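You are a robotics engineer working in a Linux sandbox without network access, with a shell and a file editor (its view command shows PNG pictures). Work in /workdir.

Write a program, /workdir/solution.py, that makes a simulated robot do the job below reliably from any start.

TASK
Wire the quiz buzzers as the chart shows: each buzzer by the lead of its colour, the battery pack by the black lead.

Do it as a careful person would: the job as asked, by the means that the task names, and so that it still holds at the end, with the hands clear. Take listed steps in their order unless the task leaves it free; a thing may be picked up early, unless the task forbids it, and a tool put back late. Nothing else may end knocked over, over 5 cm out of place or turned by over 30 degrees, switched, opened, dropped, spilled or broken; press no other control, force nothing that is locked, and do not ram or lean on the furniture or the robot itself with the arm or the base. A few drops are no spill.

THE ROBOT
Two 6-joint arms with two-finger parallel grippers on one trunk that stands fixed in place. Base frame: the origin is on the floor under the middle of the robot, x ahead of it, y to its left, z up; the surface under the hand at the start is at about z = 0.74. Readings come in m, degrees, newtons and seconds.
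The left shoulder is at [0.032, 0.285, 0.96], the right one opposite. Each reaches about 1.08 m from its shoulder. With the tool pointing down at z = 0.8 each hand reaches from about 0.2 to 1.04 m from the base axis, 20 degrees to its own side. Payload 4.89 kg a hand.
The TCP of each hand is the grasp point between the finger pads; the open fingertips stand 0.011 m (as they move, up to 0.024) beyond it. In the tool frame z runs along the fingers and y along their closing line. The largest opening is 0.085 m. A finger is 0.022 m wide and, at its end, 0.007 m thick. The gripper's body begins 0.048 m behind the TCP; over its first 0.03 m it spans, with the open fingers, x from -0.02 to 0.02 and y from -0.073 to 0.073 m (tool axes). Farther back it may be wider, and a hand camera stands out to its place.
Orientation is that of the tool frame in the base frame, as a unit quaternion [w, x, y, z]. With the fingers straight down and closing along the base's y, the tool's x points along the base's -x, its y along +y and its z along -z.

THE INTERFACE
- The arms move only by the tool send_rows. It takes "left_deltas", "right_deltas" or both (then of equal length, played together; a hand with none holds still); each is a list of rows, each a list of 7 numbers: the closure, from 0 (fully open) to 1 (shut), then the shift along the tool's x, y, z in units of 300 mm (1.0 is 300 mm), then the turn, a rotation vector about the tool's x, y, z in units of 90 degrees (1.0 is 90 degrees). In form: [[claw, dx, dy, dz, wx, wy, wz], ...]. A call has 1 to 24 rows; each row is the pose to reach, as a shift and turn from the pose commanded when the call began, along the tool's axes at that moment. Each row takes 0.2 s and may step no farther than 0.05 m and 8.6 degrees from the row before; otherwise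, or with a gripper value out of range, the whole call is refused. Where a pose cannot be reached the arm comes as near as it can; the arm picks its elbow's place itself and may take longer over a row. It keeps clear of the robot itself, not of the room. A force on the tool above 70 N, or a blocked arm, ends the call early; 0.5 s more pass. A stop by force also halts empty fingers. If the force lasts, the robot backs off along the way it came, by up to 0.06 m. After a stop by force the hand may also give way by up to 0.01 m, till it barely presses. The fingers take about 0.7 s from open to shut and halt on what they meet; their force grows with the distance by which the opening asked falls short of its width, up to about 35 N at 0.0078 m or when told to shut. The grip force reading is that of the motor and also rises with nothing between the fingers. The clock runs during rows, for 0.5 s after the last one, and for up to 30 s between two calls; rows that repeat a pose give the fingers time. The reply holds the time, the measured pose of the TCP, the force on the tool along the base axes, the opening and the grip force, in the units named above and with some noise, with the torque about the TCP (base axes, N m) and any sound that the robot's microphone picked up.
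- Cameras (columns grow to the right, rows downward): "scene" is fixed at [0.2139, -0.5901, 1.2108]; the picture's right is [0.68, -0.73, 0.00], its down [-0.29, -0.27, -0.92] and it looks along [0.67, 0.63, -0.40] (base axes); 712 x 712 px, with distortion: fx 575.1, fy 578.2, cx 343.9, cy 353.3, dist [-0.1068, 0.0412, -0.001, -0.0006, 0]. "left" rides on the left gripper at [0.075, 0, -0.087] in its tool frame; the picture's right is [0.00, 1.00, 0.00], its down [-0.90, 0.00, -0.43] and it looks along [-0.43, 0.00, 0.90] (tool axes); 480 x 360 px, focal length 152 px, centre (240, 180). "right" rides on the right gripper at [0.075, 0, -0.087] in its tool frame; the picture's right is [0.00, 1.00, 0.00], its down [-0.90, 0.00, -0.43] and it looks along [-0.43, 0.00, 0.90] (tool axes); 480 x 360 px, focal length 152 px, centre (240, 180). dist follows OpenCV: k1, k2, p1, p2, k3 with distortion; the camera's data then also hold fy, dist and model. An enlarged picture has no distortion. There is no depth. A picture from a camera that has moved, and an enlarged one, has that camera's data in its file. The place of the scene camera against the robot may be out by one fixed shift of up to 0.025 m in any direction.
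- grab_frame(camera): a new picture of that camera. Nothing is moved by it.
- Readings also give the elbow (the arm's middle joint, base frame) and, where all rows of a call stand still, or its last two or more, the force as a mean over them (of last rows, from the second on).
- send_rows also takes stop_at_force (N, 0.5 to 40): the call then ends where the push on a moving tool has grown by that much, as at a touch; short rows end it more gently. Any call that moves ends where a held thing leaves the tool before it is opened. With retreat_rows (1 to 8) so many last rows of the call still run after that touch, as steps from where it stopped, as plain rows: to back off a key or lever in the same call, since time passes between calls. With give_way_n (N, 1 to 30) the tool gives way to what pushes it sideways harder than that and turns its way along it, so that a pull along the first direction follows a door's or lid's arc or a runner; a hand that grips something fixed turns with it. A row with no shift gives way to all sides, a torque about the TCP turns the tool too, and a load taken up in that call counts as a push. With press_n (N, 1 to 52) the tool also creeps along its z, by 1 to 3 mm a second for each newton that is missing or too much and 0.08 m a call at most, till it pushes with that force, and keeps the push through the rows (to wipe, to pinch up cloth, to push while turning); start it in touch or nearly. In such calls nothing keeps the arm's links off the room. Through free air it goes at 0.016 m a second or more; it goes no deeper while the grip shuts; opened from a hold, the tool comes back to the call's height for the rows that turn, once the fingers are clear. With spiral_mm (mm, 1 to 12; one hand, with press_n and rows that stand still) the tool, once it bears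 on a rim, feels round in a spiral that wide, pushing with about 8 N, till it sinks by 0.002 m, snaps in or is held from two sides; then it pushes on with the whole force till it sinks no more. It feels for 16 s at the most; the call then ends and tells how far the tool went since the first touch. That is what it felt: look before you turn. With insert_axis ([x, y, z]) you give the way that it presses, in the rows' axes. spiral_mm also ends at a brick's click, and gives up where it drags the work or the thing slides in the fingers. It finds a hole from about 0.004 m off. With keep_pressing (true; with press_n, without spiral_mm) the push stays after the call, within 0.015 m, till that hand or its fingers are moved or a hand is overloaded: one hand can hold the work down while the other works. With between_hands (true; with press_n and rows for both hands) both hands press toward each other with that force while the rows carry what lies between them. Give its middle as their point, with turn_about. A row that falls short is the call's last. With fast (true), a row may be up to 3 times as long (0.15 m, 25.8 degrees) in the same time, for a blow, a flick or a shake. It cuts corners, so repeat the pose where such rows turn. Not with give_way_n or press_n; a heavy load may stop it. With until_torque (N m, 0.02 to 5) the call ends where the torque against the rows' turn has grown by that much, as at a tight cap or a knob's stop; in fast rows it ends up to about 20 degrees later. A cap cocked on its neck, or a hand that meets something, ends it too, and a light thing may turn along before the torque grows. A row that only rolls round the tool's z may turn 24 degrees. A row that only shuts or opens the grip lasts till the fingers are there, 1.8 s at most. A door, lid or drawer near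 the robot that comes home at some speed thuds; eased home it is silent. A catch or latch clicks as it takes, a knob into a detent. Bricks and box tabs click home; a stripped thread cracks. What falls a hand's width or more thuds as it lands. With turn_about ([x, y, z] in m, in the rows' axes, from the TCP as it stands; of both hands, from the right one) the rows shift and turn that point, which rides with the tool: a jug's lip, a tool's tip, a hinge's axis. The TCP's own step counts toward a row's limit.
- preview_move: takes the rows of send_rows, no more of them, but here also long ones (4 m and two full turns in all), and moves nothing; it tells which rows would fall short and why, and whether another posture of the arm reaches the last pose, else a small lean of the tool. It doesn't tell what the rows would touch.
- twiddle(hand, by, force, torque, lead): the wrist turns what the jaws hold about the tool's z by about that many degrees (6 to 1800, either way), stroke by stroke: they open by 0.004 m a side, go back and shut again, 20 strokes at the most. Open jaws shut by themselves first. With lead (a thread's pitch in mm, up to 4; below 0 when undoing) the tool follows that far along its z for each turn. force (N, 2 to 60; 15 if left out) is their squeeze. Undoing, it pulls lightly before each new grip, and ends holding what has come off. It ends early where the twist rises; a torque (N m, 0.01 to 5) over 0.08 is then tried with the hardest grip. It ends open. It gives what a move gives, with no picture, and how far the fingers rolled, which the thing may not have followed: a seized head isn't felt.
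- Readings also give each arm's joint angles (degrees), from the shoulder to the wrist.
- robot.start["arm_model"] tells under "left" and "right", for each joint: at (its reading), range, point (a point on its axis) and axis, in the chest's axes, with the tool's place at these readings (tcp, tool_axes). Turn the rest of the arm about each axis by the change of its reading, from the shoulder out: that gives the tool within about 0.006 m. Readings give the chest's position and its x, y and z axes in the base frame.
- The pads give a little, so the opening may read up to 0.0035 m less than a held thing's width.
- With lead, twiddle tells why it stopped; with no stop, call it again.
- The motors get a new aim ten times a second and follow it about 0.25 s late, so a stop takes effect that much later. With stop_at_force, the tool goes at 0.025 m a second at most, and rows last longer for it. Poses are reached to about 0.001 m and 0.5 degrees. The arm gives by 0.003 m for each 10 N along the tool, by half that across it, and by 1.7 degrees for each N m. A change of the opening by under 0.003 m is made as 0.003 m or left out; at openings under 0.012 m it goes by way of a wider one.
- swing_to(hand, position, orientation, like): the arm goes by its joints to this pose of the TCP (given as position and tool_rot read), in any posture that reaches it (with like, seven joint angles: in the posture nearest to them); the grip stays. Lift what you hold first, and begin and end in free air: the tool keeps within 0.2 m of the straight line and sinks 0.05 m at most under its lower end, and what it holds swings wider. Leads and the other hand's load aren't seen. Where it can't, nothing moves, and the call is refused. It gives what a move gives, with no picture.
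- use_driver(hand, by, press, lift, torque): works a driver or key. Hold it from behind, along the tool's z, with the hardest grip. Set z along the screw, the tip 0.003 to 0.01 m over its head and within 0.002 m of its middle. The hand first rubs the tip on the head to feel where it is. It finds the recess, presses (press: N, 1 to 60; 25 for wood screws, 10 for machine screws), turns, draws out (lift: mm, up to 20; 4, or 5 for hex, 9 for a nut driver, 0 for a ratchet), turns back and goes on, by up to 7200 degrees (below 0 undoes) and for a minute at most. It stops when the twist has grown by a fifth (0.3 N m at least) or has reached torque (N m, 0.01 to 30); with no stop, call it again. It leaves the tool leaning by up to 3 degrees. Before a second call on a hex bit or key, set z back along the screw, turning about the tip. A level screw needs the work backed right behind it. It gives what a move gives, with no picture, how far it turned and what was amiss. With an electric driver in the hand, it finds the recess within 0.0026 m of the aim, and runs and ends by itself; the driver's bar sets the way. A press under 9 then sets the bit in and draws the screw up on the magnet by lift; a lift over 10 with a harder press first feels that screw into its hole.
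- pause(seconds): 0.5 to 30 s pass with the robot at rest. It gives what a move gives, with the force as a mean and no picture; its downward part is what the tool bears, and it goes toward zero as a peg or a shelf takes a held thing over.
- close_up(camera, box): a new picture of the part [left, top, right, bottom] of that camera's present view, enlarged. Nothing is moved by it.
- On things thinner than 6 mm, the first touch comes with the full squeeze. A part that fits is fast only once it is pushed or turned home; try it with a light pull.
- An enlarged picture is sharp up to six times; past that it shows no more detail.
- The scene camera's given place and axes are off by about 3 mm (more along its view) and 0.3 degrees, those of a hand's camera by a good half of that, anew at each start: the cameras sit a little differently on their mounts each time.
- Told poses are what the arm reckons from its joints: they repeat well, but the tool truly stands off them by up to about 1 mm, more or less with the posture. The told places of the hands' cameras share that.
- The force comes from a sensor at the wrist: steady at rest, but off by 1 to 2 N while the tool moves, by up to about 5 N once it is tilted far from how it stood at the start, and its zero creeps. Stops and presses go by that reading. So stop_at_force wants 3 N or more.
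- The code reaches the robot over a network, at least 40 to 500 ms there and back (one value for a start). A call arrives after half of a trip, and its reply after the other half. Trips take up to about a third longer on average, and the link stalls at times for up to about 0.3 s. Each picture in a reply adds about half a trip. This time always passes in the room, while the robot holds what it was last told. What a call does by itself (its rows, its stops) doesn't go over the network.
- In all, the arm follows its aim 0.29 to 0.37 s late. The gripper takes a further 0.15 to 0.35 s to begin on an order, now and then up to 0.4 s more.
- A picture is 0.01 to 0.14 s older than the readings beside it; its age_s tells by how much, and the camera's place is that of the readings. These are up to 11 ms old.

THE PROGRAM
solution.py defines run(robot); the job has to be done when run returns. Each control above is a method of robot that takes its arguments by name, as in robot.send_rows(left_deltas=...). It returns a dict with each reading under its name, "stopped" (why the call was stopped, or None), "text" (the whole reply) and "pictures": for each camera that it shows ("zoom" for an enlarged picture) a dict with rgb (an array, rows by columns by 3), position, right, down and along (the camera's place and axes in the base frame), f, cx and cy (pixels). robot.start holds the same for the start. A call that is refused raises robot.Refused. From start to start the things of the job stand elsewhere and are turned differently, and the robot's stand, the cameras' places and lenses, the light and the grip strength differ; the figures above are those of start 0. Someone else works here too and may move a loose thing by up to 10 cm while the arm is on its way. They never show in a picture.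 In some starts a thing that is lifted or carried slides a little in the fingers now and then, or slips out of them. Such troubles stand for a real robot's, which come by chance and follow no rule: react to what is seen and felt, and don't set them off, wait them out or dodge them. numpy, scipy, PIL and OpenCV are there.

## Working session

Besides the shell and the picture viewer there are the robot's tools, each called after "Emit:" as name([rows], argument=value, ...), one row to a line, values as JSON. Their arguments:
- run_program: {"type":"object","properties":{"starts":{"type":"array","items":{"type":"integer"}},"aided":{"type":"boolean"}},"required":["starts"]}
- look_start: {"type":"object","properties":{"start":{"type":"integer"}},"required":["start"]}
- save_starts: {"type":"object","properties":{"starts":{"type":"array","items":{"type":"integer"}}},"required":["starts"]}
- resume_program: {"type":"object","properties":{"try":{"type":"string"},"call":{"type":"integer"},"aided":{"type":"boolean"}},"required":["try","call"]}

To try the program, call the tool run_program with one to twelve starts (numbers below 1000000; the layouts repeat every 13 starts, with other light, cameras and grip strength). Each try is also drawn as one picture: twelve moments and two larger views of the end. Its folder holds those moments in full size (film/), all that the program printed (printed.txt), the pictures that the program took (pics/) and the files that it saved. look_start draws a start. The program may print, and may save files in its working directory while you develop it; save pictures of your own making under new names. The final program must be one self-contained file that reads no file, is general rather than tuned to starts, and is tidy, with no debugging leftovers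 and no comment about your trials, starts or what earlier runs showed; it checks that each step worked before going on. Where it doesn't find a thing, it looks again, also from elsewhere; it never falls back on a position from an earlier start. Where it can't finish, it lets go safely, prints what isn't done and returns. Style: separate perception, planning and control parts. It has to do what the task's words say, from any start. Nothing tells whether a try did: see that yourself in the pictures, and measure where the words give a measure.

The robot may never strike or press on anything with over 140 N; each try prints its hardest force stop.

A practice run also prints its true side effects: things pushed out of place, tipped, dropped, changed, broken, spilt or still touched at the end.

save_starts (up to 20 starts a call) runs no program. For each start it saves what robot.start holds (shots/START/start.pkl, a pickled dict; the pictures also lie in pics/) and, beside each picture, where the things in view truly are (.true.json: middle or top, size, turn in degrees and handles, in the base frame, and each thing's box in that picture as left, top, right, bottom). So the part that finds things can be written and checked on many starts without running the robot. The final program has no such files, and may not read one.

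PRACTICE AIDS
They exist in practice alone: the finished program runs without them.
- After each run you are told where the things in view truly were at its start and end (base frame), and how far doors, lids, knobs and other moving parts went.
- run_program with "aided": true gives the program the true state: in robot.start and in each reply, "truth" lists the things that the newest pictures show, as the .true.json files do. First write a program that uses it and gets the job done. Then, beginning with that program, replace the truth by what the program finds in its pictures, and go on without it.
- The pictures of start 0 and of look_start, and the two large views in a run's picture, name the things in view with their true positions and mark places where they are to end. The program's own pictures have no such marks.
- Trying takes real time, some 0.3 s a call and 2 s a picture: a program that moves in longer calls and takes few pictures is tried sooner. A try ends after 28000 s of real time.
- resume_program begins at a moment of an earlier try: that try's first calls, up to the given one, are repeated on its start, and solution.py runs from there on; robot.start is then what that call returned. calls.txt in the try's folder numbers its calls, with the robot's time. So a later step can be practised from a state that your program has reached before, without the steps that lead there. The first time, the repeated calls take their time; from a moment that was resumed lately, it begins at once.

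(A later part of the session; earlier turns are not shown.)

```bash
cd /workdir && wc -l src/*.py && cat src/a_common.py src/b_perception.py
```

```text
  143 src/a_common.py
  376 src/b_perception.py
  159 src/c_plugs.py
  284 src/d_planning.py
  135 src/e_control.py
  248 src/f_job.py
 1345 total
"""Wires the quiz buzzers and the battery pack to the control unit as the chart shows.

Perception finds the boxes, their sockets, the chart's numbers and the loose plugs in the
hand cameras' pictures. Planning chooses a plug, a hand, a grasp and a route. Control carries
the plan out with guarded moves. Lengths are in metres, angles in degrees, forces in newtons.
"""
import itertools
from contextlib import suppress
from dataclasses import dataclass, replace
from functools import lru_cache

import cv2
import numpy as np
from scipy import ndimage
from scipy.sparse.csgraph import dijkstra
from scipy.spatial.transform import Rotation

# ======================================================================================
# The things and their sizes
# ======================================================================================

TABLE_Z = 0.74
SOCKET_Z = TABLE_Z + 0.040
HOLE_RADIUS = 0.0037
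BUZZERS = ("red", "yellow", "green", "blue")
LEADS = BUZZERS + ("black",)

BUZZER_SIZE = (0.072, 0.072, 0.066)
BOX_SIZES = {**dict.fromkeys(BUZZERS, BUZZER_SIZE),
             "battery": (0.080, 0.080, 0.068), "unit": (0.080, 0.250, 0.076)}
UNIT_SOCKETS = {"DC": 0.092, 1: 0.040, 2: -0.004, 3: -0.048, 4: -0.092}   # left of its middle

PLUG_BODY = np.array([0.030, 0.016, 0.016])
PLUG_ROUNDING = 0.003
PLUG_REST_Z = TABLE_Z + PLUG_BODY[2] / 2
RELIEF_LENGTH = 0.010
PIN_END_BULGE = 0.002   # how far off its axis the rounded end of a pin shows its outline
PIN_LENGTH = {**dict.fromkeys(BUZZERS, 0.030), "black": 0.010}

CAMERA_IN_TOOL = np.array([0.075, 0.0, -0.087])
RELEASE_OPENING = 0.026
UP = np.array([0.0, 0.0, 1.0])


def normalized(vector):
    return vector / np.maximum(np.linalg.norm(vector, axis=-1, keepdims=True), 1e-12)


def wrapped(angle):
    return (angle + 180.0) % 360.0 - 180.0


def direction(heading):
    return np.array([np.cos(np.radians(heading)), np.sin(np.radians(heading)), 0.0])


def turned(heading, pitch=0.0, roll=0.0):
    """Axes whose x points along the heading, raised by the pitch; the roll is about the heading."""
    return Rotation.from_euler("ZXY", [heading, roll, -pitch], degrees=True).as_matrix()


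@dataclass
class Box:
    """A housing on the table. Its sockets face against its heading."""
    name: str
    centre: np.ndarray
    heading: float
    size: np.ndarray

    @property
    def axes(self):
        return turned(self.heading)

    def corners(self, margin=0.0):
        signs = np.array(list(itertools.product((-1, 1), repeat=3)))
        return self.centre + (signs * (self.size / 2 + margin)) @ self.axes.T

    def distance(self, points):
        beyond = np.abs((points - self.centre) @ self.axes) - self.size / 2
        return np.linalg.norm(np.maximum(beyond, 0), axis=-1) + np.minimum(beyond.max(axis=-1), 0)

    def parts(self):
        """The housing with what stands out from it: screw tabs, and a dome or the lamps."""
        def part(offset, size):
            return Box(self.name, self.centre + self.axes @ offset, self.heading, np.array(size))

        depth, width, height = self.size
        parts = [self, part([0, 0, 0.003 - height / 2], [0.020, width + 0.026, 0.006])]
        if self.name in BUZZERS:
            parts += [part([0, 0, height / 2 + 0.004], [0.058, 0.058, 0.008]),
                      part([0, 0, height / 2 + 0.012], [0.044, 0.044, 0.024])]
        if self.name == "unit":
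            parts.append(part([0.010, -0.026, height / 2 + 0.008], [0.020, 0.154, 0.016]))
        return parts

    def socket(self, label=None):
        side = UNIT_SOCKETS[label] if self.name == "unit" else 0.0
        mouth = self.centre + self.axes @ [-self.size[0] / 2, side, 0.0]
        name = self.name if label is None else f"{self.name} socket {label}"
        return Socket(name, np.array([mouth[0], mouth[1], SOCKET_Z]), self.heading)


@dataclass
class Socket:
    name: str
    mouth: np.ndarray
    heading: float

    def seat(self):
        """Where the middle of a plug's body is once it is home."""
        return self.mouth - direction(self.heading) * PLUG_BODY[0] / 2


@dataclass
class Plug:
    """A plug: the middle of its body and its axes, x towards the pin."""
    colour: str
    centre: np.ndarray
    axes: np.ndarray

    @property
    def heading(self):
        return np.degrees(np.arctan2(self.axes[1, 0], self.axes[0, 0]))

    @property
    def pitch(self):
        return np.degrees(np.arcsin(np.clip(self.axes[2, 0], -1, 1)))

    @property
    def tip(self):
        return self.at(PLUG_BODY[0] / 2 + PIN_LENGTH[self.colour])

    @property
    def tail(self):
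        return self.at(-PLUG_BODY[0] / 2 - RELIEF_LENGTH)

    def at(self, along):
        return self.centre + along * self.axes[:, 0]

    def box(self):
        return Box(self.colour, self.centre, self.heading, PLUG_BODY)


# ======================================================================================
# Perception
# ======================================================================================

TABLE_TINT = np.array([1.0, 0.915, 0.745])   # the table's colour when greys are neutral
FINGER_LINE = 0.06                           # below this slope a hand camera sees its own fingers


def ramp(value, low, high):
    return np.clip((value - low) / (high - low), 0.0, 1.0)


class View:
    """A picture with its camera, and maps of how much each pixel looks like a material."""

    def __init__(self, picture, table_colour=None, on_hand=True):
        self.eye = np.array(picture["position"], float)
        self.axes = np.array([picture["right"], picture["down"], picture["along"]], float)
        self.focal = np.array([picture["f"], picture.get("fy", picture["f"])], float)
        self.middle = np.array([picture["cx"], picture["cy"]], float) - 0.5
        self.on_hand = on_hand
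        rgb = cv2.GaussianBlur(np.asarray(picture["rgb"], np.float32), (0, 0), 0.6) + 1.0
        self.shape = rgb.shape[:2]
        if table_colour is None:
            rows = self.middle[1] + FINGER_LINE * self.focal[1] if on_hand else self.shape[0]
            table_colour = np.median(rgb[int(rows / 3):int(rows)].reshape(-1, 3), axis=0)
        self.table_colour = table_colour
        self.rgb = (rgb * TABLE_TINT / table_colour).astype(np.float32)
        self._maps = {}

    def project(self, points):
        local = (np.asarray(points) - self.eye) @ self.axes.T
        return self.middle + self.focal * local[..., :2] / np.maximum(local[..., 2:], 1e-4)

    def ray(self, pixel):
        return normalized(np.append((np.asarray(pixel) - self.middle) / self.focal, 1.0) @ self.axes)

    def shows(self, points, past_fingers=False):
        """Which points lie in the picture, by default only in the part clear of the fingers."""
        u, v = np.moveaxis(self.project(points), -1, 0)
        bottom = self.shape[0] - 1
        if self.on_hand and not past_fingers:
            bottom = min(bottom, self.middle[1] + FINGER_LINE * self.focal[1])
        return (u >= 0) & (u <= self.shape[1] - 1) & (v >= 0) & (v <= bottom)

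    def sample(self, image, points):
        """The image's values where a two-dimensional array of points appears."""
        pixels = np.clip(self.project(points), -1e4, 1e4).astype(np.float32)
        return cv2.remap(image, pixels[..., 0], pixels[..., 1], cv2.INTER_LINEAR,
                         borderMode=cv2.BORDER_REPLICATE)

    def covered_by(self, solids):
        """The part of the picture that convex solids, each given by its corners, take up."""
        mask = np.zeros(self.shape, np.uint8)
        for corners in solids:
            if ((corners - self.eye) @ self.axes[2]).min() > 0.01:
                outline = cv2.convexHull(np.round(self.project(corners)).astype(np.int32))
                cv2.fillConvexPoly(mask, outline, 1)
        return mask.astype(np.float32)

    def map(self, material):
        if material not in self._maps:
            self._maps[material] = self._measure(material).astype(np.float32)
        return self._maps[material]

    def _measure(self, material):
        red, green, blue = np.moveaxis(self.rgb, -1, 0)
        value = self.rgb.max(axis=-1)
        scale = value + 0.05
        if material == "red":
            return ramp((red - np.maximum(green, blue)) / scale, 0.25, 0.55)
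        if material == "yellow":
            return ramp((np.minimum(red, green) - blue) / scale, 0.22, 0.48)
        if material == "green":
            return ramp((green - np.maximum(red, blue)) / scale, 0.04, 0.36)
        if material == "blue":
            return ramp((blue - np.maximum(red, green)) / scale, 0.08, 0.36)
        if material == "coloured":
            return np.max([self.map(colour) for colour in BUZZERS], axis=0)
        if material == "cords":
            return np.maximum(self.map("coloured"), self.map("black"))
        if material == "grey":
            dim = 1 - ramp(self.map("brightness"), 0.45, 0.85)
            return np.maximum(self.map("neutral"), dim * (1 - self.map("coloured")))
        if material == "neutral":
            return (1 - ramp((red - blue) / value, 0.06, 0.20)) * (1 - self.map("coloured"))
        if material == "slate":
            return (1 - ramp(self.map("brightness"), 0.42, 0.72)) * (1 - self.map("coloured"))
        if material == "shade":
            return -np.log(value)
        if material == "brightness":
            return value / self._table_brightness(value)
        if material == "black":
            dark = 1 - ramp(self.map("brightness"), 0.36, 0.60)
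            return dark * (1 - ramp(np.ptp(self.rgb, axis=-1) / scale, 0.18, 0.38))
        raise ValueError(material)

    def _table_brightness(self, value):
        tint = np.abs(self.rgb / value[..., None] - TABLE_TINT).max(axis=-1)
        table = (tint < 0.09) & (value > 0.45 * np.percentile(value, 90))
        small = cv2.resize(np.dstack([table * value, table]).astype(np.float32), None,
                           fx=0.125, fy=0.125, interpolation=cv2.INTER_AREA)
        total, weight = np.moveaxis(cv2.GaussianBlur(small, (0, 0), 4.0), -1, 0)
        usual = np.median(value[table]) if table.any() else 1.0
        return cv2.resize((total + 0.02 * usual) / (weight + 0.02), self.shape[::-1])


class Grid:
    """A raster on the table, for looking at a picture as if from straight above."""

    def __init__(self, centre, half_size, cell):
        self.cell = cell
        self.x, self.y = (centre[i] + np.arange(-half_size[i], half_size[i], cell) for i in (0, 1))

    def points(self, height):
        x, y = np.meshgrid(self.x, self.y, indexing="ij")
        return np.dstack([x, y, np.full_like(x, height)])

    def stencil(self, heading, reach):
        """Coordinates along and across a heading for a square patch of cells."""
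        count = int(reach / self.cell)
        x, y = np.mgrid[-count:count + 1, -count:count + 1] * self.cell
        cos, sin, _ = direction(heading)
        return x * cos + y * sin, y * cos - x * sin

    @staticmethod
    def mean_over(image, region):
        kernel = region.astype(np.float32) / region.sum()
        return cv2.filter2D(image, -1, kernel, borderType=cv2.BORDER_CONSTANT)

    def peaks(self, scores, least, apart):
        """The best local maxima of a stack of score maps, as (score, layer, x, y)."""
        best = scores.max(axis=0)
        tops = (best >= ndimage.maximum_filter(best, int(2 * apart / self.cell))) & (best > least)
        found = []
        for i, j in sorted(zip(*np.nonzero(tops)), key=lambda cell: -best[cell]):
            if all(np.hypot(self.x[i] - x, self.y[j] - y) > apart for _, _, x, y in found):
                found.append((best[i, j], scores[:, i, j].argmax(), self.x[i], self.y[j]))
        return found


# -- Fitting a shape's outline to the edges in pictures ---------------------------------

def box_outline(size, rounding, eye, spacing):
    """Points and outward normals on the outline of a rounded box, in its own axes."""
    half = np.asarray(size) / 2 - rounding
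    points, normals = [], []
    for axis in range(3):
        i, j = (axis + 1) % 3, (axis + 2) % 3
        for sign_i, sign_j in itertools.product((-1, 1), repeat=2):
            if (sign_i * eye[i] > half[i]) == (sign_j * eye[j] > half[j]):
                continue
            edge = np.zeros((max(int(2 * half[axis] / spacing), 2), 3))
            edge[:, axis] = np.linspace(-0.9, 0.9, len(edge)) * half[axis]
            edge[:, i], edge[:, j] = sign_i * half[i], sign_j * half[j]
            normal = normalized(np.cross(np.eye(3)[axis], edge[0] - eye))
            normal *= np.sign(normal @ edge[0])
            points.append(edge + rounding * normal)
            normals.append(np.tile(normal, (len(edge), 1)))
    return np.vstack(points), np.vstack(normals)


def edge_offsets(view, image, points, normals, reach):
    """For each point: how far along its normal the image steps down, and by how much."""
    pixel = np.linalg.norm(points.mean(axis=0) - view.eye) / view.focal[0]
    step, span = pixel / 2, 5
    count = int(max(reach, 2 * pixel) / step)
    offsets = (np.arange(-count - span, count + span) + 0.5) * step
    profile = view.sample(image, points[:, None] + offsets[:, None] * normals[:, None])
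    total = np.pad(np.cumsum(profile, axis=1), ((0, 0), (1, 0)))
    drop = (2 * total[:, span:-span] - total[:, :-2 * span] - total[:, 2 * span:]) / span
    places = np.arange(-count, count + 1)
    best = np.argmax(drop * (1 - 0.3 * (places / count) ** 2), axis=1)
    best = np.clip(best, 1, 2 * count - 1)
    before, peak, after = (drop[np.arange(len(best)), best + k] for k in (-1, 0, 1))
    between = np.clip(0.5 * (before - after) / np.minimum(before - 2 * peak + after, -1e-6), -1, 1)
    return (places[best] + between) * step, peak, pixel


def fit_outline(views, outline, centre, axes, spread, reaches, past_fingers=False):
    """Shifts and turns a shape until its outline lies on the pictures' edges.

    outline(eye) gives (material, points, normals) for each part. spread says how far the pose
    may be off: three shifts and three turns, in the shape's own axes. Returns the pose and, for
    each view, the share of the outline that found an edge.
    """
    prior = 1 / np.maximum(np.r_[spread[:3], np.radians(spread[3:])], 1e-6) ** 2
    moved, support = np.zeros(6), np.zeros(len(views))
    for reach in reaches:
        matrix, vector = np.diag(prior), -prior * moved
        for index, view in enumerate(views):
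            hits = []
            for material, points, normals in outline((view.eye - centre) @ axes):
                world = centre + points @ axes.T
                offset, contrast, pixel = edge_offsets(view, view.map(material), world,
                                                       normals @ axes.T, reach)
                valid = (contrast > 0.25) & view.shows(world, past_fingers)
                scale = max(reach / 2, pixel)
                weight = valid * np.minimum(contrast, 0.7) / (1 + (offset / scale) ** 2) ** 2
                weight /= (1.5 * pixel) ** 2
                slopes = np.hstack([normals, np.cross(points, normals)])
                matrix += slopes.T @ (slopes * weight[:, None])
                vector += slopes.T @ (offset * weight)
                hits.extend(valid & (np.abs(offset) < max(1.5 * pixel, 0.0006)))
            support[index] = np.mean(hits)
        change = np.linalg.solve(matrix, vector)
        moved += change
        centre = centre + axes @ change[:3]
        axes = axes @ Rotation.from_rotvec(change[3:]).as_matrix()
    return centre, axes, support


# -- Boxes and sockets ------------------------------------------------------------------

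def box_material(name):
    return {"battery": "grey", "unit": "slate"}.get(name, name)


def spot_boxes(view, name):
    """Places where a box of this kind may stand, as (score, box), the likeliest first."""
    size = np.array(BOX_SIZES[name])
    grid = Grid(view.eye + [0.1, 0.0, 0.0], (0.35, 0.5), 0.004)
    foot, top = grid.points(TABLE_Z), grid.points(TABLE_Z + size[2])
    shown = (view.shows(foot) & view.shows(top)).astype(np.float32)
    material = view.map(box_material(name))
    lid = material
    if name == "battery":
        brightness = view.map("brightness")
        lid = view.map("neutral") * ramp(brightness, 0.5, 0.6) * (1 - ramp(brightness, 0.9, 0.97))
    if name == "unit":
        lid = view.map("neutral") * (1 - ramp(view.map("brightness"), 0.55, 0.75))
    footprint = shown * np.minimum(ndimage.grey_closing(view.sample(material, foot), 10),
                                   ndimage.grey_closing(view.sample(lid, top), 10))
    headings, scores = np.arange(-30.0, 31.0, 5.0), []
    for heading in headings:
        along, across = grid.stencil(heading, np.hypot(*size[:2]) / 2 + 0.025)
        beyond = np.maximum(np.abs(along) - size[0] / 2, np.abs(across) - size[1] / 2)
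        rim = (beyond > 0.002) & (beyond < 0.016)
        scores.append(grid.mean_over(footprint, beyond < 0)
                      - 1.2 * grid.mean_over(footprint + 0.3 * (1 - shown), rim))
    return [(score, Box(name, np.array([x, y, TABLE_Z + size[2] / 2]), headings[layer], size))
            for score, layer, x, y in grid.peaks(np.array(scores), 0.35, 0.05)]


def fit_box(views, box):
    """The box fitted to its outline in the views, or None if it is not there."""
    def outline(eye):
        return [(box_material(box.name), *box_outline(box.size, 0.003, eye, 0.003))]

    centre, axes, support = fit_outline(views, outline, box.centre, box.axes,
                                        [0.02, 0.02, 0.002, 0, 0, 10],
                                        [0.024, 0.016, 0.010, 0.006, 0.003, 0.002, 0.002])
    if support.max() < 0.35:
        return None
    centre[2] = box.centre[2]
    return replace(box, centre=centre, heading=np.degrees(np.arctan2(axes[1, 0], axes[0, 0])))


def squared_up(boxes):
    """The boxes, with those that stand parallel within the fit's noise given one heading."""
    usual = np.median([box.heading for box in boxes.values()] or [0.0])
    return {name: replace(box, heading=usual) if abs(box.heading - usual) < 2.5 else box
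            for name, box in boxes.items()}


def find_socket(view, socket, reach, past_fingers=False):
    """The socket where its dark hole appears near the expected place, or None."""
    cell, rim = 0.00025, 0.0065
    steps = np.arange(-reach - rim, reach + rim, cell)
    left = direction(socket.heading + 90)
    face = socket.mouth + steps[:, None, None] * UP + steps[None, :, None] * left
    shade = view.sample(view.map("shade"), face)
    count = int(rim / cell)
    up, side = np.mgrid[-count:count + 1, -count:count + 1] * cell
    radius = np.hypot(up, side)
    around = (radius > HOLE_RADIUS + 0.0002) & (radius < rim)
    hole = Grid.mean_over(shade, radius < HOLE_RADIUS - 0.0002)
    sectors = [Grid.mean_over(shade, around & part)
               for part in (side > abs(up), -side > abs(up), up > abs(side))]
    score = (hole - (np.max(sectors, axis=0) + np.mean(sectors, axis=0)) / 2)[count:-count, count:-count]
    peak = np.unravel_index(score.argmax(), score.shape)
    if score[peak] < 0.35:
        return None
    labels, _ = ndimage.label(score > 0.8 * score[peak])
    i, j = ndimage.center_of_mass((score - 0.8 * score[peak]) * (labels == labels[peak]))
    seen = socket.mouth + (steps[count] + i * cell) * UP + (steps[count] + j * cell) * left
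    if not view.shows(seen, past_fingers):
        return None
    ray = seen - view.eye
    return replace(socket, mouth=view.eye + ray * (SOCKET_Z - view.eye[2]) / ray[2])


# -- The chart --------------------------------------------------------------------------

DIGIT_STROKES = {
    1: [[(1.5, 2.6), (5.6, 0.7), (5.2, 9.3)], [(0.8, 9.3), (9.2, 9.3)]],
    2: [[(1.4, 2.6), (2.8, 1.0), (5.2, 0.7), (7.6, 1.2), (8.4, 3.0), (7.0, 4.8), (2.8, 7.2),
         (1.4, 9.2), (9.2, 9.2)]],
    3: [[(1.5, 2.3), (3.0, 0.9), (5.2, 0.7), (7.4, 1.2), (8.1, 2.8), (7.0, 4.3), (4.4, 4.9),
         (7.3, 5.5), (8.6, 7.2), (7.6, 8.8), (5.0, 9.3), (2.6, 8.9), (1.3, 7.4)]],
    4: [[(7.0, 9.4), (7.0, 0.6), (0.8, 7.2), (9.4, 7.2)]],
}


def digit_pattern(ink):
    """The ink's bounding box, scaled to a fixed size, with zero mean and unit length."""
    x, y, width, height = cv2.boundingRect(ink)
    patch = cv2.resize(ink[y:y + height, x:x + width].astype(np.float32), (16, 24),
                       interpolation=cv2.INTER_AREA)
    patch = cv2.GaussianBlur(patch, (0, 0), 1.0).ravel()
    return normalized(patch - patch.mean())


def read_digit(cell):
    """The large digit in an upright cell of the chart, or None if it is not clear."""
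    _, ink = cv2.threshold(cv2.normalize(cell, None, 0, 255, cv2.NORM_MINMAX, cv2.CV_8U), 0, 1,
                           cv2.THRESH_BINARY + cv2.THRESH_OTSU)
    count, labels, stats, _ = cv2.connectedComponentsWithStats(ink)
    if count < 2:
        return None
    tallest = 1 + stats[1:, cv2.CC_STAT_HEIGHT].argmax()
    if stats[tallest, cv2.CC_STAT_HEIGHT] < 0.5 * len(cell):
        return None
    pattern = digit_pattern((labels == tallest).astype(np.uint8))
    likeness = []
    for digit, strokes in DIGIT_STROKES.items():
        drawn = np.zeros((190, 140), np.uint8)
        cv2.polylines(drawn, [np.int32(np.array(stroke) * (10, 15) + 20) for stroke in strokes],
                      False, 1, 24)
        likeness.append((pattern @ digit_pattern(drawn), digit))
    (best, digit), (second, _) = sorted(likeness, reverse=True)[:2]
    return digit if best > 0.7 and best - second > 0.12 else None


def framed_cells(view, colour):
    """The corners of each four-sided frame of this colour: top left first, then clockwise."""
    frame = cv2.morphologyEx((view.map(colour) > 0.2).astype(np.uint8), cv2.MORPH_CLOSE,
                             np.ones((3, 3), np.uint8))
    contours, tree = cv2.findContours(frame, cv2.RETR_CCOMP, cv2.CHAIN_APPROX_NONE)
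    for index, contour in enumerate(contours):
        if tree[0, index, 3] < 0 or cv2.contourArea(contour) < 600:
            continue
        hull = cv2.convexHull(contour)
        corners = cv2.approxPolyDP(hull, 0.04 * cv2.arcLength(hull, True), True)[:, 0]
        if len(corners) == 4:
            rays = np.array([view.ray(corner) for corner in corners])
            leftward = rays @ np.cross(UP, rays.mean(axis=0))
            by_height = np.argsort(-rays[:, 2])
            top = sorted(by_height[:2], key=lambda k: -leftward[k])
            bottom = sorted(by_height[2:], key=lambda k: leftward[k])
            yield corners[top + bottom].astype(np.float32)


def read_chart(view):
    """The socket number that the chart gives in each colour's frame, as far as it can be read."""
    numbers = {}
    square = np.float32([(0, 0), (100, 0), (100, 100), (0, 100)])
    for colour in BUZZERS:
        for corners in framed_cells(view, colour):
            cell = cv2.warpPerspective(-view.rgb.max(axis=-1),
                                       cv2.getPerspectiveTransform(corners, square), (100, 100))
            digit = read_digit(cell[32:97, 12:88])
            if digit:
                numbers[colour] = digit
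    return numbers


def completed(numbers):
    """The numbers that are beyond doubt; three different ones settle the fourth."""
    numbers = {colour: number for colour, number in numbers.items()
               if list(numbers.values()).count(number) == 1}
    if len(numbers) == 3:
        numbers[(set(BUZZERS) - set(numbers)).pop()] = ({1, 2, 3, 4} - set(numbers.values())).pop()
    return numbers
```

```bash
cd /workdir && cat src/c_plugs.py
```

```text
# -- Plugs and cords --------------------------------------------------------------------

def lookalikes(colour, boxes, plugged):
    """Corners of the fixed things that could be taken for a loose plug of this colour."""
    solids = [part.corners(0.004) for box in boxes.values()
              if colour in (box.name, "black") for part in box.parts()]
    return solids + [plug.box().corners(0.005) for plug in plugged if plug.colour == colour]


def tail_evidence(view, plug):
    """How much the plug's ends look as they should: a pin in front, a cord behind."""
    def strip(material, start, end, width):
        along, across = np.meshgrid(np.linspace(start, end, 8), np.linspace(-width, width, 17))
        points = plug.centre + np.dstack([along, across]) @ plug.axes[:, :2].T
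        return view.sample(view.map(material), points)

    def as_tail(sign):
        cord = strip(plug.colour, sign * 0.030, sign * 0.042, 0.013).max(axis=0).mean()
        if plug.colour == "black":
            return cord + strip("black", sign * 0.020, sign * 0.028, 0.002).mean()
        relief = strip("slate", sign * 0.020, sign * 0.024, 0.002).mean()
        pin = strip("grey", sign * 0.029, sign * 0.042, 0.002).mean()
        return cord + 0.5 * relief - pin

    return as_tail(-1) - as_tail(1)


def facing_right_way(views, plug):
    if sum(tail_evidence(view, plug) for view in views) >= 0:
        return plug
    return replace(plug, axes=plug.axes * [-1, -1, 1])


def spot_plugs(view, colour, ignored, around, half_size, height=PLUG_REST_Z):
    """Plugs of this colour that lie level at about this height, as (score, plug), best first."""
    grid = Grid(around, half_size, 0.0015)
    material = view.map(colour) * (1 - view.covered_by(ignored))
    foot, top = (grid.points(height + sign * 0.006) for sign in (-1, 1))
    footprint = np.minimum(view.sample(material, foot), view.sample(material, top))
    footprint *= view.shows(foot) & view.shows(top)
    headings, scores = np.arange(0.0, 180.0, 15.0), []
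    for heading in headings:
        along, across = grid.stencil(heading, 0.027)
        beyond = np.maximum(np.abs(along) - PLUG_BODY[0] / 2, np.abs(across) - PLUG_BODY[1] / 2)
        scores.append(grid.mean_over(footprint, beyond < -0.001)
                      - 1.2 * grid.mean_over(footprint, (beyond > 0.002) & (beyond < 0.008)))
    return [(score, facing_right_way([view], Plug(colour, np.array([x, y, height]),
                                                  turned(headings[layer]))))
            for score, layer, x, y in grid.peaks(np.array(scores), 0.42, 0.014)]


def fit_plug(views, plug, spread, reaches, past_fingers=False, ends_only=False):
    """The plug fitted to its outline in the views, and the share of it that the views show."""
    def outline(eye):
        points, normals = box_outline(PLUG_BODY, PLUG_ROUNDING, eye, 0.001)
        wanted = (np.abs(normals[:, 1]) < 0.1) | (not ends_only)
        return [(plug.colour, points[wanted], normals[wanted])]

    centre, axes, support = fit_outline(views, outline, plug.centre, plug.axes, spread, reaches,
                                        past_fingers)
    return replace(plug, centre=centre, axes=axes), support.mean()


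def colour_share(view, plug):
    """How much of the place where the plug should appear has its colour."""
    inside = view.covered_by([plug.box().corners(-0.002)])
    return (view.map(plug.colour) * inside).sum() / max(inside.sum(), 1.0)


def crossing(rays):
    """The point nearest to all rays, each given as (origin, unit direction)."""
    across = [np.eye(3) - np.outer(along, along) for _, along in rays]
    return np.linalg.solve(sum(across), sum(a @ origin for a, (origin, _) in zip(across, rays)))


def measure_plug(views, guess, ignored):
    """The plug near the guess, from two views of it, or None if they do not agree on one."""
    sightings = []
    for view in views:
        found = spot_plugs(view, guess.colour, ignored, guess.centre, (0.07, 0.07), guess.centre[2])
        sightings.append([(view.eye, normalized(plug.centre - view.eye), plug) for _, plug in found])
    pairs = []
    for pair in itertools.product(*sightings):
        centre = crossing([sighting[:2] for sighting in pair])
        miss = np.linalg.norm(np.cross(centre - pair[0][0], pair[0][1]))
        if miss < 0.003 and TABLE_Z - 0.01 < centre[2] < TABLE_Z + 0.11:
            pairs.append(replace(pair[0][2], centre=centre))
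    if not pairs:
        return None
    plug = min(pairs, key=lambda other: np.linalg.norm(other.centre - guess.centre))
    reaches = [0.004, 0.003, 0.002, 0.002, 0.0015, 0.0015]
    plug, support = max((fit_plug(views, replace(plug, axes=plug.axes @ turned(0, roll=roll)),
                                  [0.005, 0.005, 0.008, 10, 15, 15], reaches)
                         for roll in (0, 30, -30)), key=lambda fit: fit[1])
    if support < 0.35:
        return None
    if plug.centre[2] < PLUG_REST_Z + 0.003 and abs(plug.pitch) < 7:
        ray = plug.centre - np.mean([view.eye for view in views], axis=0)
        centre = plug.centre + ray * (PLUG_REST_Z - plug.centre[2]) / ray[2]
        return facing_right_way(views, Plug(plug.colour, centre, turned(plug.heading)))
    return facing_right_way(views, replace(plug, axes=turned(plug.heading, plug.pitch)))


def pin_end(view, plug):
    """How far along the plug's axis its pin stops standing out from the background, or None."""
    length = PLUG_BODY[0] / 2 + PIN_LENGTH[plug.colour]
    along, across = np.meshgrid(np.arange(length - 0.018, length + 0.022, 0.00025),
                                np.linspace(-0.006, 0.006, 25), indexing="ij")
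    strip = np.log(view.sample(view.rgb, plug.centre + np.dstack([along, across]) @ plug.axes[:, :2].T))
    left, right = strip[:, :3].mean(axis=1)[:, None], strip[:, -3:].mean(axis=1)[:, None]
    odd = np.minimum(*(np.abs(strip[:, 7:18] - side).max(axis=-1) for side in (left, right)))
    total, span = np.r_[0, np.cumsum(np.minimum(odd, 0.3).mean(axis=1))], 16
    before, after = (total[span:-span] - total[:-2 * span]), (total[2 * span:] - total[span:-span])
    step = (before - 2 * after) / span
    return along[span + step.argmax(), 0] if step.max() > 0.08 else None


def measure_held(view, plug):
    """The plug between the fingers, or None. Its pitch is taken from where the pin ends."""
    plug, _ = fit_plug([view], plug, [0.008, 0, 0.001, 0, 0, 0], [0.009, 0.005], True, ends_only=True)
    for _ in range(3):
        plug, support = fit_plug([view], plug, [0.003, 0.002, 0.004, 0, 0, 0],
                                 [0.003, 0.0015, 0.001], past_fingers=True)
        end = pin_end(view, plug) if plug.colour != "black" else None
        if end is not None:
            ray = (plug.at(end) - view.eye) @ plug.axes
            slope = -ray[0] / ray[2]
            beyond = end - (PLUG_BODY[0] / 2 + PIN_LENGTH[plug.colour] + PIN_END_BULGE * slope)
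            plug = replace(plug, axes=plug.axes @ turned(0, np.degrees(beyond / slope / end)))
    return plug if support > 0.25 and colour_share(view, plug) > 0.6 else None


def spot_cord(views, colour, ignored, around):
    """Straight stretches of a cord that lie free on the table, as (place, heading)."""
    grid = Grid(around, (0.17, 0.22), 0.0015)
    points = grid.points(TABLE_Z + 0.0025)
    own = np.min([view.sample(view.map(colour) * (1 - view.covered_by(ignored)), points)
                  * view.shows(points) for view in views], axis=0)
    others = np.max([view.sample(view.map("cords"), points) for view in views], axis=0)
    headings, scores = np.arange(-90.0, 90.0, 15.0), []
    for heading in headings:
        along, across = np.abs(grid.stencil(heading, 0.024))
        flanks = (along < 0.014) & (across > 0.0055) & (across < 0.016)
        scores.append(grid.mean_over(own, (along < 0.013) & (across < 0.0016))
                      - 4 * grid.mean_over(others, flanks))
    return [(np.array([x, y, TABLE_Z]), headings[layer])
            for _, layer, x, y in grid.peaks(np.array(scores), 0.35, 0.008)]


def cord_cover(views, plug, points):
    """For points near a plug: how much of the views shows a cord there, from 0 to 1."""
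    cover = []
    for view in views:
        own = view.covered_by([plug.box().corners(0.0015)])
        cords = view.sample(view.map("cords"), points)
        cover.append(np.where(view.sample(own, points) > 0, np.inf, cords))
    return np.nan_to_num(np.min(cover, axis=0), posinf=0.0)
```

```bash
cd /workdir && cat src/d_planning.py
```

```text
# ======================================================================================
# Planning
#
# A pose of the tool is an array: x, y, z, heading, pitch, roll. At heading 0 the camera is
# on the robot's side of the fingers; a pitch tips the fingers away from the camera.
# ======================================================================================

TRAVEL_Z = TABLE_Z + 0.135
FLIP = np.array([-1.0, 1.0, -1.0])


def tool_axes(pose):
    return turned(*pose[3:]) * FLIP


def pose_of(position, axes):
    heading, roll, pitch = Rotation.from_matrix(axes * FLIP).as_euler("ZXY", degrees=True)
    return np.r_[position, heading, -pitch, roll]


def shifted(pose, shift):
    return np.r_[pose[:3] + shift, pose[3:]]


def backed_off(pose, distance):
    return shifted(pose, -distance * tool_axes(pose)[:, 2])


def at_travel_height(pose):
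    return np.r_[pose[:2], max(pose[2], TRAVEL_Z), pose[3:]]


def in_tool(plug, pose):
    axes = tool_axes(pose)
    return replace(plug, centre=(plug.centre - pose[:3]) @ axes, axes=axes.T @ plug.axes)


def in_room(held, pose):
    axes = tool_axes(pose)
    return replace(held, centre=pose[:3] + axes @ held.centre, axes=axes @ held.axes)


def placing(held, centre, heading, lean=0.0):
    """The tool's pose that brings a held plug here, its pin level, rolled about it by the lean."""
    axes = turned(heading, roll=lean) @ held.axes.T
    return pose_of(centre - axes @ held.centre, axes)


# -- What an arm can reach --------------------------------------------------------------

class Arm:
    """The kinematics of one arm, from the robot's own description of it."""

    def __init__(self, model, chest_position, chest_axes):
        chest = np.array(chest_axes)
        moving = [i for i, (low, high) in enumerate(model["range"]) if high > low]
        self.points = np.array(model["point"])[moving] @ chest + chest_position
        self.spindles = normalized(np.array(model["axis"])[moving] @ chest)
        self.rest = np.array(model["at"])[moving]
        self.limits = np.array(model["range"])[moving] + np.outer([3, 3, 14, 3, 3, 3], [1, -1])
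        self.tcp = np.array(model["tcp"]) @ chest + chest_position
        self.axes = (np.array(model["tool_axes"]) @ chest).T

    def _forward(self, angles):
        turn, shift, pivots, spindles = np.eye(3), np.zeros(3), [], []
        for point, spindle, change in zip(self.points, self.spindles, angles - self.rest):
            pivots.append(turn @ point + shift)
            spindles.append(turn @ spindle)
            spin = cv2.Rodrigues(spindles[-1] * np.radians(change))[0]
            turn, shift = spin @ turn, spin @ (shift - pivots[-1]) + pivots[-1]
        return turn @ self.tcp + shift, turn @ self.axes, np.array(pivots), np.array(spindles)

    def _solve(self, pose):
        """Whether the pose is in reach, and the tool's heading there with the wrist unturned."""
        goal, angles = tool_axes(pose), np.append(self.rest[:-1], 0.0)
        for _ in range(25):
            tcp, axes, pivots, spindles = self._forward(angles)
            error = np.r_[pose[:3] - tcp, 0.3 * np.cross(axes[:, 2], goal[:, 2])]
            if np.abs(error).max() < 1e-4:
                break
            tilts = spindles - np.outer(spindles @ axes[:, 2], axes[:, 2])
            slopes = np.hstack([np.cross(spindles, tcp - pivots), 0.3 * tilts])[:-1].T
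            step = np.degrees(np.linalg.solve(slopes.T @ slopes + 1e-4 * np.eye(5), slopes.T @ error))
            angles[:-1] += step / max(1.0, np.abs(step).max() / 25)
            angles[:-1] = np.clip(angles[:-1], *self.limits[:-1].T)
        wrist = np.degrees(np.arctan2(np.cross(axes[:, 0], goal[:, 0]) @ spindles[-1],
                                      axes[:, 0] @ goal[:, 0]))
        reached = np.abs(error).max() < 5e-4 and self.limits[-1, 0] < wrist < self.limits[-1, 1]
        return reached, pose_of(tcp, axes)[3]

    def reaches(self, *poses):
        return all(self._solve(pose)[0] for pose in poses)

    def unwound(self, pose):
        """The pose with its heading counted the way round that the wrist has to turn."""
        neutral = self._solve(pose)[1]
        return np.r_[pose[:3], neutral + wrapped(pose[3] - neutral), pose[4:]]


def viewpoint(arm, target, back, height, side=0.0):
    """A pose in reach whose camera sees the target from about this far back, up and aside."""
    for distance in back + np.arange(0.0, 0.4, 0.03):
        pitch = np.degrees(np.arctan2(distance, height)) - 3.0
        eye = target + [-distance, side, height]
        pose = at_travel_height(np.r_[eye - turned(0, pitch) * FLIP @ CAMERA_IN_TOOL, 0, pitch, 0])
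        if arm.reaches(pose):
            return pose
    return None


# -- Grasps -----------------------------------------------------------------------------

def fingertip_depth(opening):
    """How far the fingertips stand beyond the TCP; they advance as they close."""
    return np.sqrt(0.0575 ** 2 - (opening / 2 - 0.0057) ** 2) - 0.033


@lru_cache(maxsize=None)
def gripper_points(opening):
    """Points on the outside of the gripper and its camera, in tool axes."""
    inner = opening / 2
    # Height above the fingertips, half width, and how far the finger stands out.
    profile = np.array([(0.000, 0.0110, inner + 0.0075), (0.033, 0.0110, inner + 0.0085),
                        (0.038, 0.0195, inner + 0.0200), (0.045, 0.0195, inner + 0.0310),
                        (0.056, 0.0195, inner + 0.0340), (0.090, 0.0195, 0.066),
                        (0.102, 0.0375, 0.068), (0.140, 0.0375, 0.050)])
    points = []
    for height in np.union1d(profile[:, 0], np.arange(0, 0.11, 0.005)):
        half, outer = (np.interp(height, profile[:, 0], profile[:, k]) for k in (1, 2))
        rim = [(x, y) for x in (-half, half) for y in np.linspace(inner, outer, 4)] + [(0, outer)]
        points += [(x, side * y, fingertip_depth(opening) - height) for x, y in rim for side in (-1, 1)]
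    camera = CAMERA_IN_TOOL + 0.021 * np.array(list(itertools.product((-1, 0, 1), repeat=3)))
    return np.vstack([points, camera])


def clearance(pose, opening, obstacles):
    points = pose[:3] + gripper_points(opening) @ tool_axes(pose).T
    return min((box.distance(points).min() for box in obstacles
                if box.distance(pose[:3]) < 0.16), default=1.0)


@dataclass
class Grasp:
    pose: np.ndarray
    opening: float
    held: Plug      # the plug as it will sit in the fingers, in tool axes


def grasp_styles():
    """Ways to take a plug, as (cost, pitch, offset, roll, twist, opening), the best first.

    Tipping the fingers towards the pin and holding the body behind its middle keeps the
    knuckles off the housing when the plug goes home.
    """
    styles = itertools.product((10, 3, 18, -5, -15, -25, 26), (0.004, 0.0, 0.008, 0.011, -0.004),
                               (0, -7, 7, -14, 14, -22, 22), (0, -9, 9), (0.034, 0.028, 0.023))
    return sorted((abs(pitch - 10) / 16 + abs(offset - 0.004) / 0.007 + abs(roll) / 7
                   + abs(twist) / 6 + (0.034 - opening) / 0.012, pitch, offset, roll, twist, opening)
                  for pitch, offset, roll, twist, opening in styles
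                  if opening > 0.025 or not twist)


def grasp_on(plug, pitch, offset, roll, twist, opening, above_table):
    """The grasp as deep as the table allows, or None if the pads would get too little of the plug."""
    axes = plug.axes @ turned(twist, pitch, roll) * FLIP
    depth = fingertip_depth(PLUG_BODY[1])
    position = plug.at(-offset) - (depth - 0.010) * axes[:, 2]
    lowest = min((position + gripper_points(width) @ axes.T)[:, 2].min()
                 for width in (opening, PLUG_BODY[1]))
    lift = max(TABLE_Z + above_table - lowest, 0.0) / -axes[2, 2]
    if lift > 0.0105:
        return None
    position = position - lift * axes[:, 2]
    centre = (plug.centre - position) @ axes * [1, 0, 1]
    return Grasp(pose_of(position, axes), opening,
                 replace(plug, centre=centre, axes=(turned(0, pitch) * FLIP).T))


def landing_points(grasp):
    """The patches of table that the fingers come down on and sweep as they close."""
    along, out = np.meshgrid(np.linspace(-0.012, 0.012, 13),
                             np.linspace(PLUG_BODY[1] / 2, grasp.opening / 2 + 0.009, 10))
    local = np.vstack([np.dstack([along, side * out, np.full_like(out, 0.022)]) for side in (-1, 1)])
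    points = grasp.pose[:3] + local @ tool_axes(grasp.pose).T
    points[..., 2] = TABLE_Z + 0.003
    return points


def approach(grasp):
    """The pose at travel height from which the fingers come down along their own axis."""
    rise = (TRAVEL_Z - grasp.pose[2]) / -tool_axes(grasp.pose)[2, 2]
    return at_travel_height(backed_off(grasp.pose, max(rise, 0.04)))


def home_pose(arm, held, socket, fixtures, margin=0.002):
    """A free pose in reach with the held plug home in the socket, or None."""
    for lean in (0, 12, -12, 24, -24):
        pose = placing(held, socket.seat(), socket.heading, lean)
        if clearance(pose, RELEASE_OPENING, fixtures) > margin and arm.reaches(pose):
            return pose
    return None


def choose_grasp(arm, plug, fixtures, loose, cords_at, socket=None):
    """The best grasp of the plug that is free and in reach; with a socket, one that can plug it in."""
    best, best_cost, in_reach, plugs_in = None, np.inf, {}, {}
    for cost, *style in grasp_styles():
        pitch, offset, roll, twist, opening = style
        if cost >= best_cost:
            break
        if not in_reach.get((pitch, roll, twist), True) or not plugs_in.get((pitch, offset), True):
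            continue
        grasp = grasp_on(plug, *style, above_table=0.002)
        if grasp is None or clearance(grasp.pose, opening, fixtures) < 0.002:
            continue
        covered = cords_at(landing_points(grasp)).mean()
        if covered > 0.02:
            grasp = grasp_on(plug, *style, above_table=0.0058)
            cost += 0.8 + 3 * covered
        if grasp is None or cost >= best_cost:
            continue
        room = min(clearance(backed_off(grasp.pose, back), opening, fixtures + loose)
                   for back in (0.0, 0.012, 0.025, 0.04, 0.06))
        cost += 2 * (1 - ramp(room, 0.002, 0.005))
        if room < 0.002 or cost >= best_cost:
            continue
        in_reach[pitch, roll, twist] = arm.reaches(grasp.pose, approach(grasp))
        plugs_in[pitch, offset] = (socket is None
                                   or home_pose(arm, grasp.held, socket, fixtures) is not None)
        if in_reach[pitch, roll, twist] and plugs_in[pitch, offset]:
            best, best_cost = grasp, cost
    return best


def resting_pose(arm, held, socket, fixtures, loose, attempt):
    """A pose that lays the held plug down in the open, near the socket, or None."""
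    places = [socket.mouth + turned(socket.heading) @ [-back, side, 0] for back, side
              in itertools.product((0.09, 0.12, 0.15), (0.0, 0.04, -0.04, 0.08, -0.08))]
    places = [np.r_[place[:2], PLUG_REST_Z + 0.001] for place in places]
    places = [place for place in places
              if min(box.distance(place) for box in fixtures) > 0.07
              and min((box.distance(place) for box in loose), default=1.0) > 0.04]
    for turn in (0, 45, -45, 90, -90, 135, -135):
        for place in np.roll(places, -attempt, axis=0):
            pose = placing(held, place, socket.heading + turn)
            if clearance(pose, RELEASE_OPENING, fixtures + loose) > 0.006 and arm.reaches(pose):
                return pose
    return None


# -- Routes -----------------------------------------------------------------------------

def route(start, goal, boxes, margin=0.03):
    """The shortest way in plan that keeps a trailing cord beside the housings, not over them."""
    def room(points):
        flat = np.column_stack([points, np.full(len(points), TABLE_Z + 0.01)])
        return np.min([box.distance(flat) for box in boxes], axis=0)

    nodes = np.vstack([start[:2], goal[:2]] + [box.corners(margin)[::2, :2] for box in boxes])
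    nodes = nodes[(np.arange(len(nodes)) < 2) | (room(nodes) > 0.9 * margin)]
    costs = np.zeros((len(nodes), len(nodes)))
    for i, j in itertools.combinations(range(len(nodes)), 2):
        crowded = 1 - ramp(room(np.linspace(nodes[i], nodes[j], 60)), 0.0, 0.8 * margin)
        costs[i, j] = (np.linalg.norm(nodes[i] - nodes[j]) + 1e-6) * (1 + 20 * crowded.mean())
    _, before = dijkstra(costs, directed=False, indices=1, return_predecessors=True)
    way = [0]
    while way[-1] != 1:
        way.append(before[way[-1]])
    return list(nodes[way])


def carrying_way(start, goal, boxes, anchor):
    """The points at travel height that a plug passes between start and goal.

    A lead that is already plugged in at its other end is led past that socket, so that it
    comes to lie on the short side of the housings.
    """
    stops = [start, goal]
    if anchor is not None:
        stops.insert(1, anchor.mouth - 0.11 * direction(anchor.heading))
    way = [point for leg in zip(stops, stops[1:]) for point in route(*leg, boxes)[1:]]
    return [np.r_[point, TRAVEL_Z] for point in way[:-1]]
```

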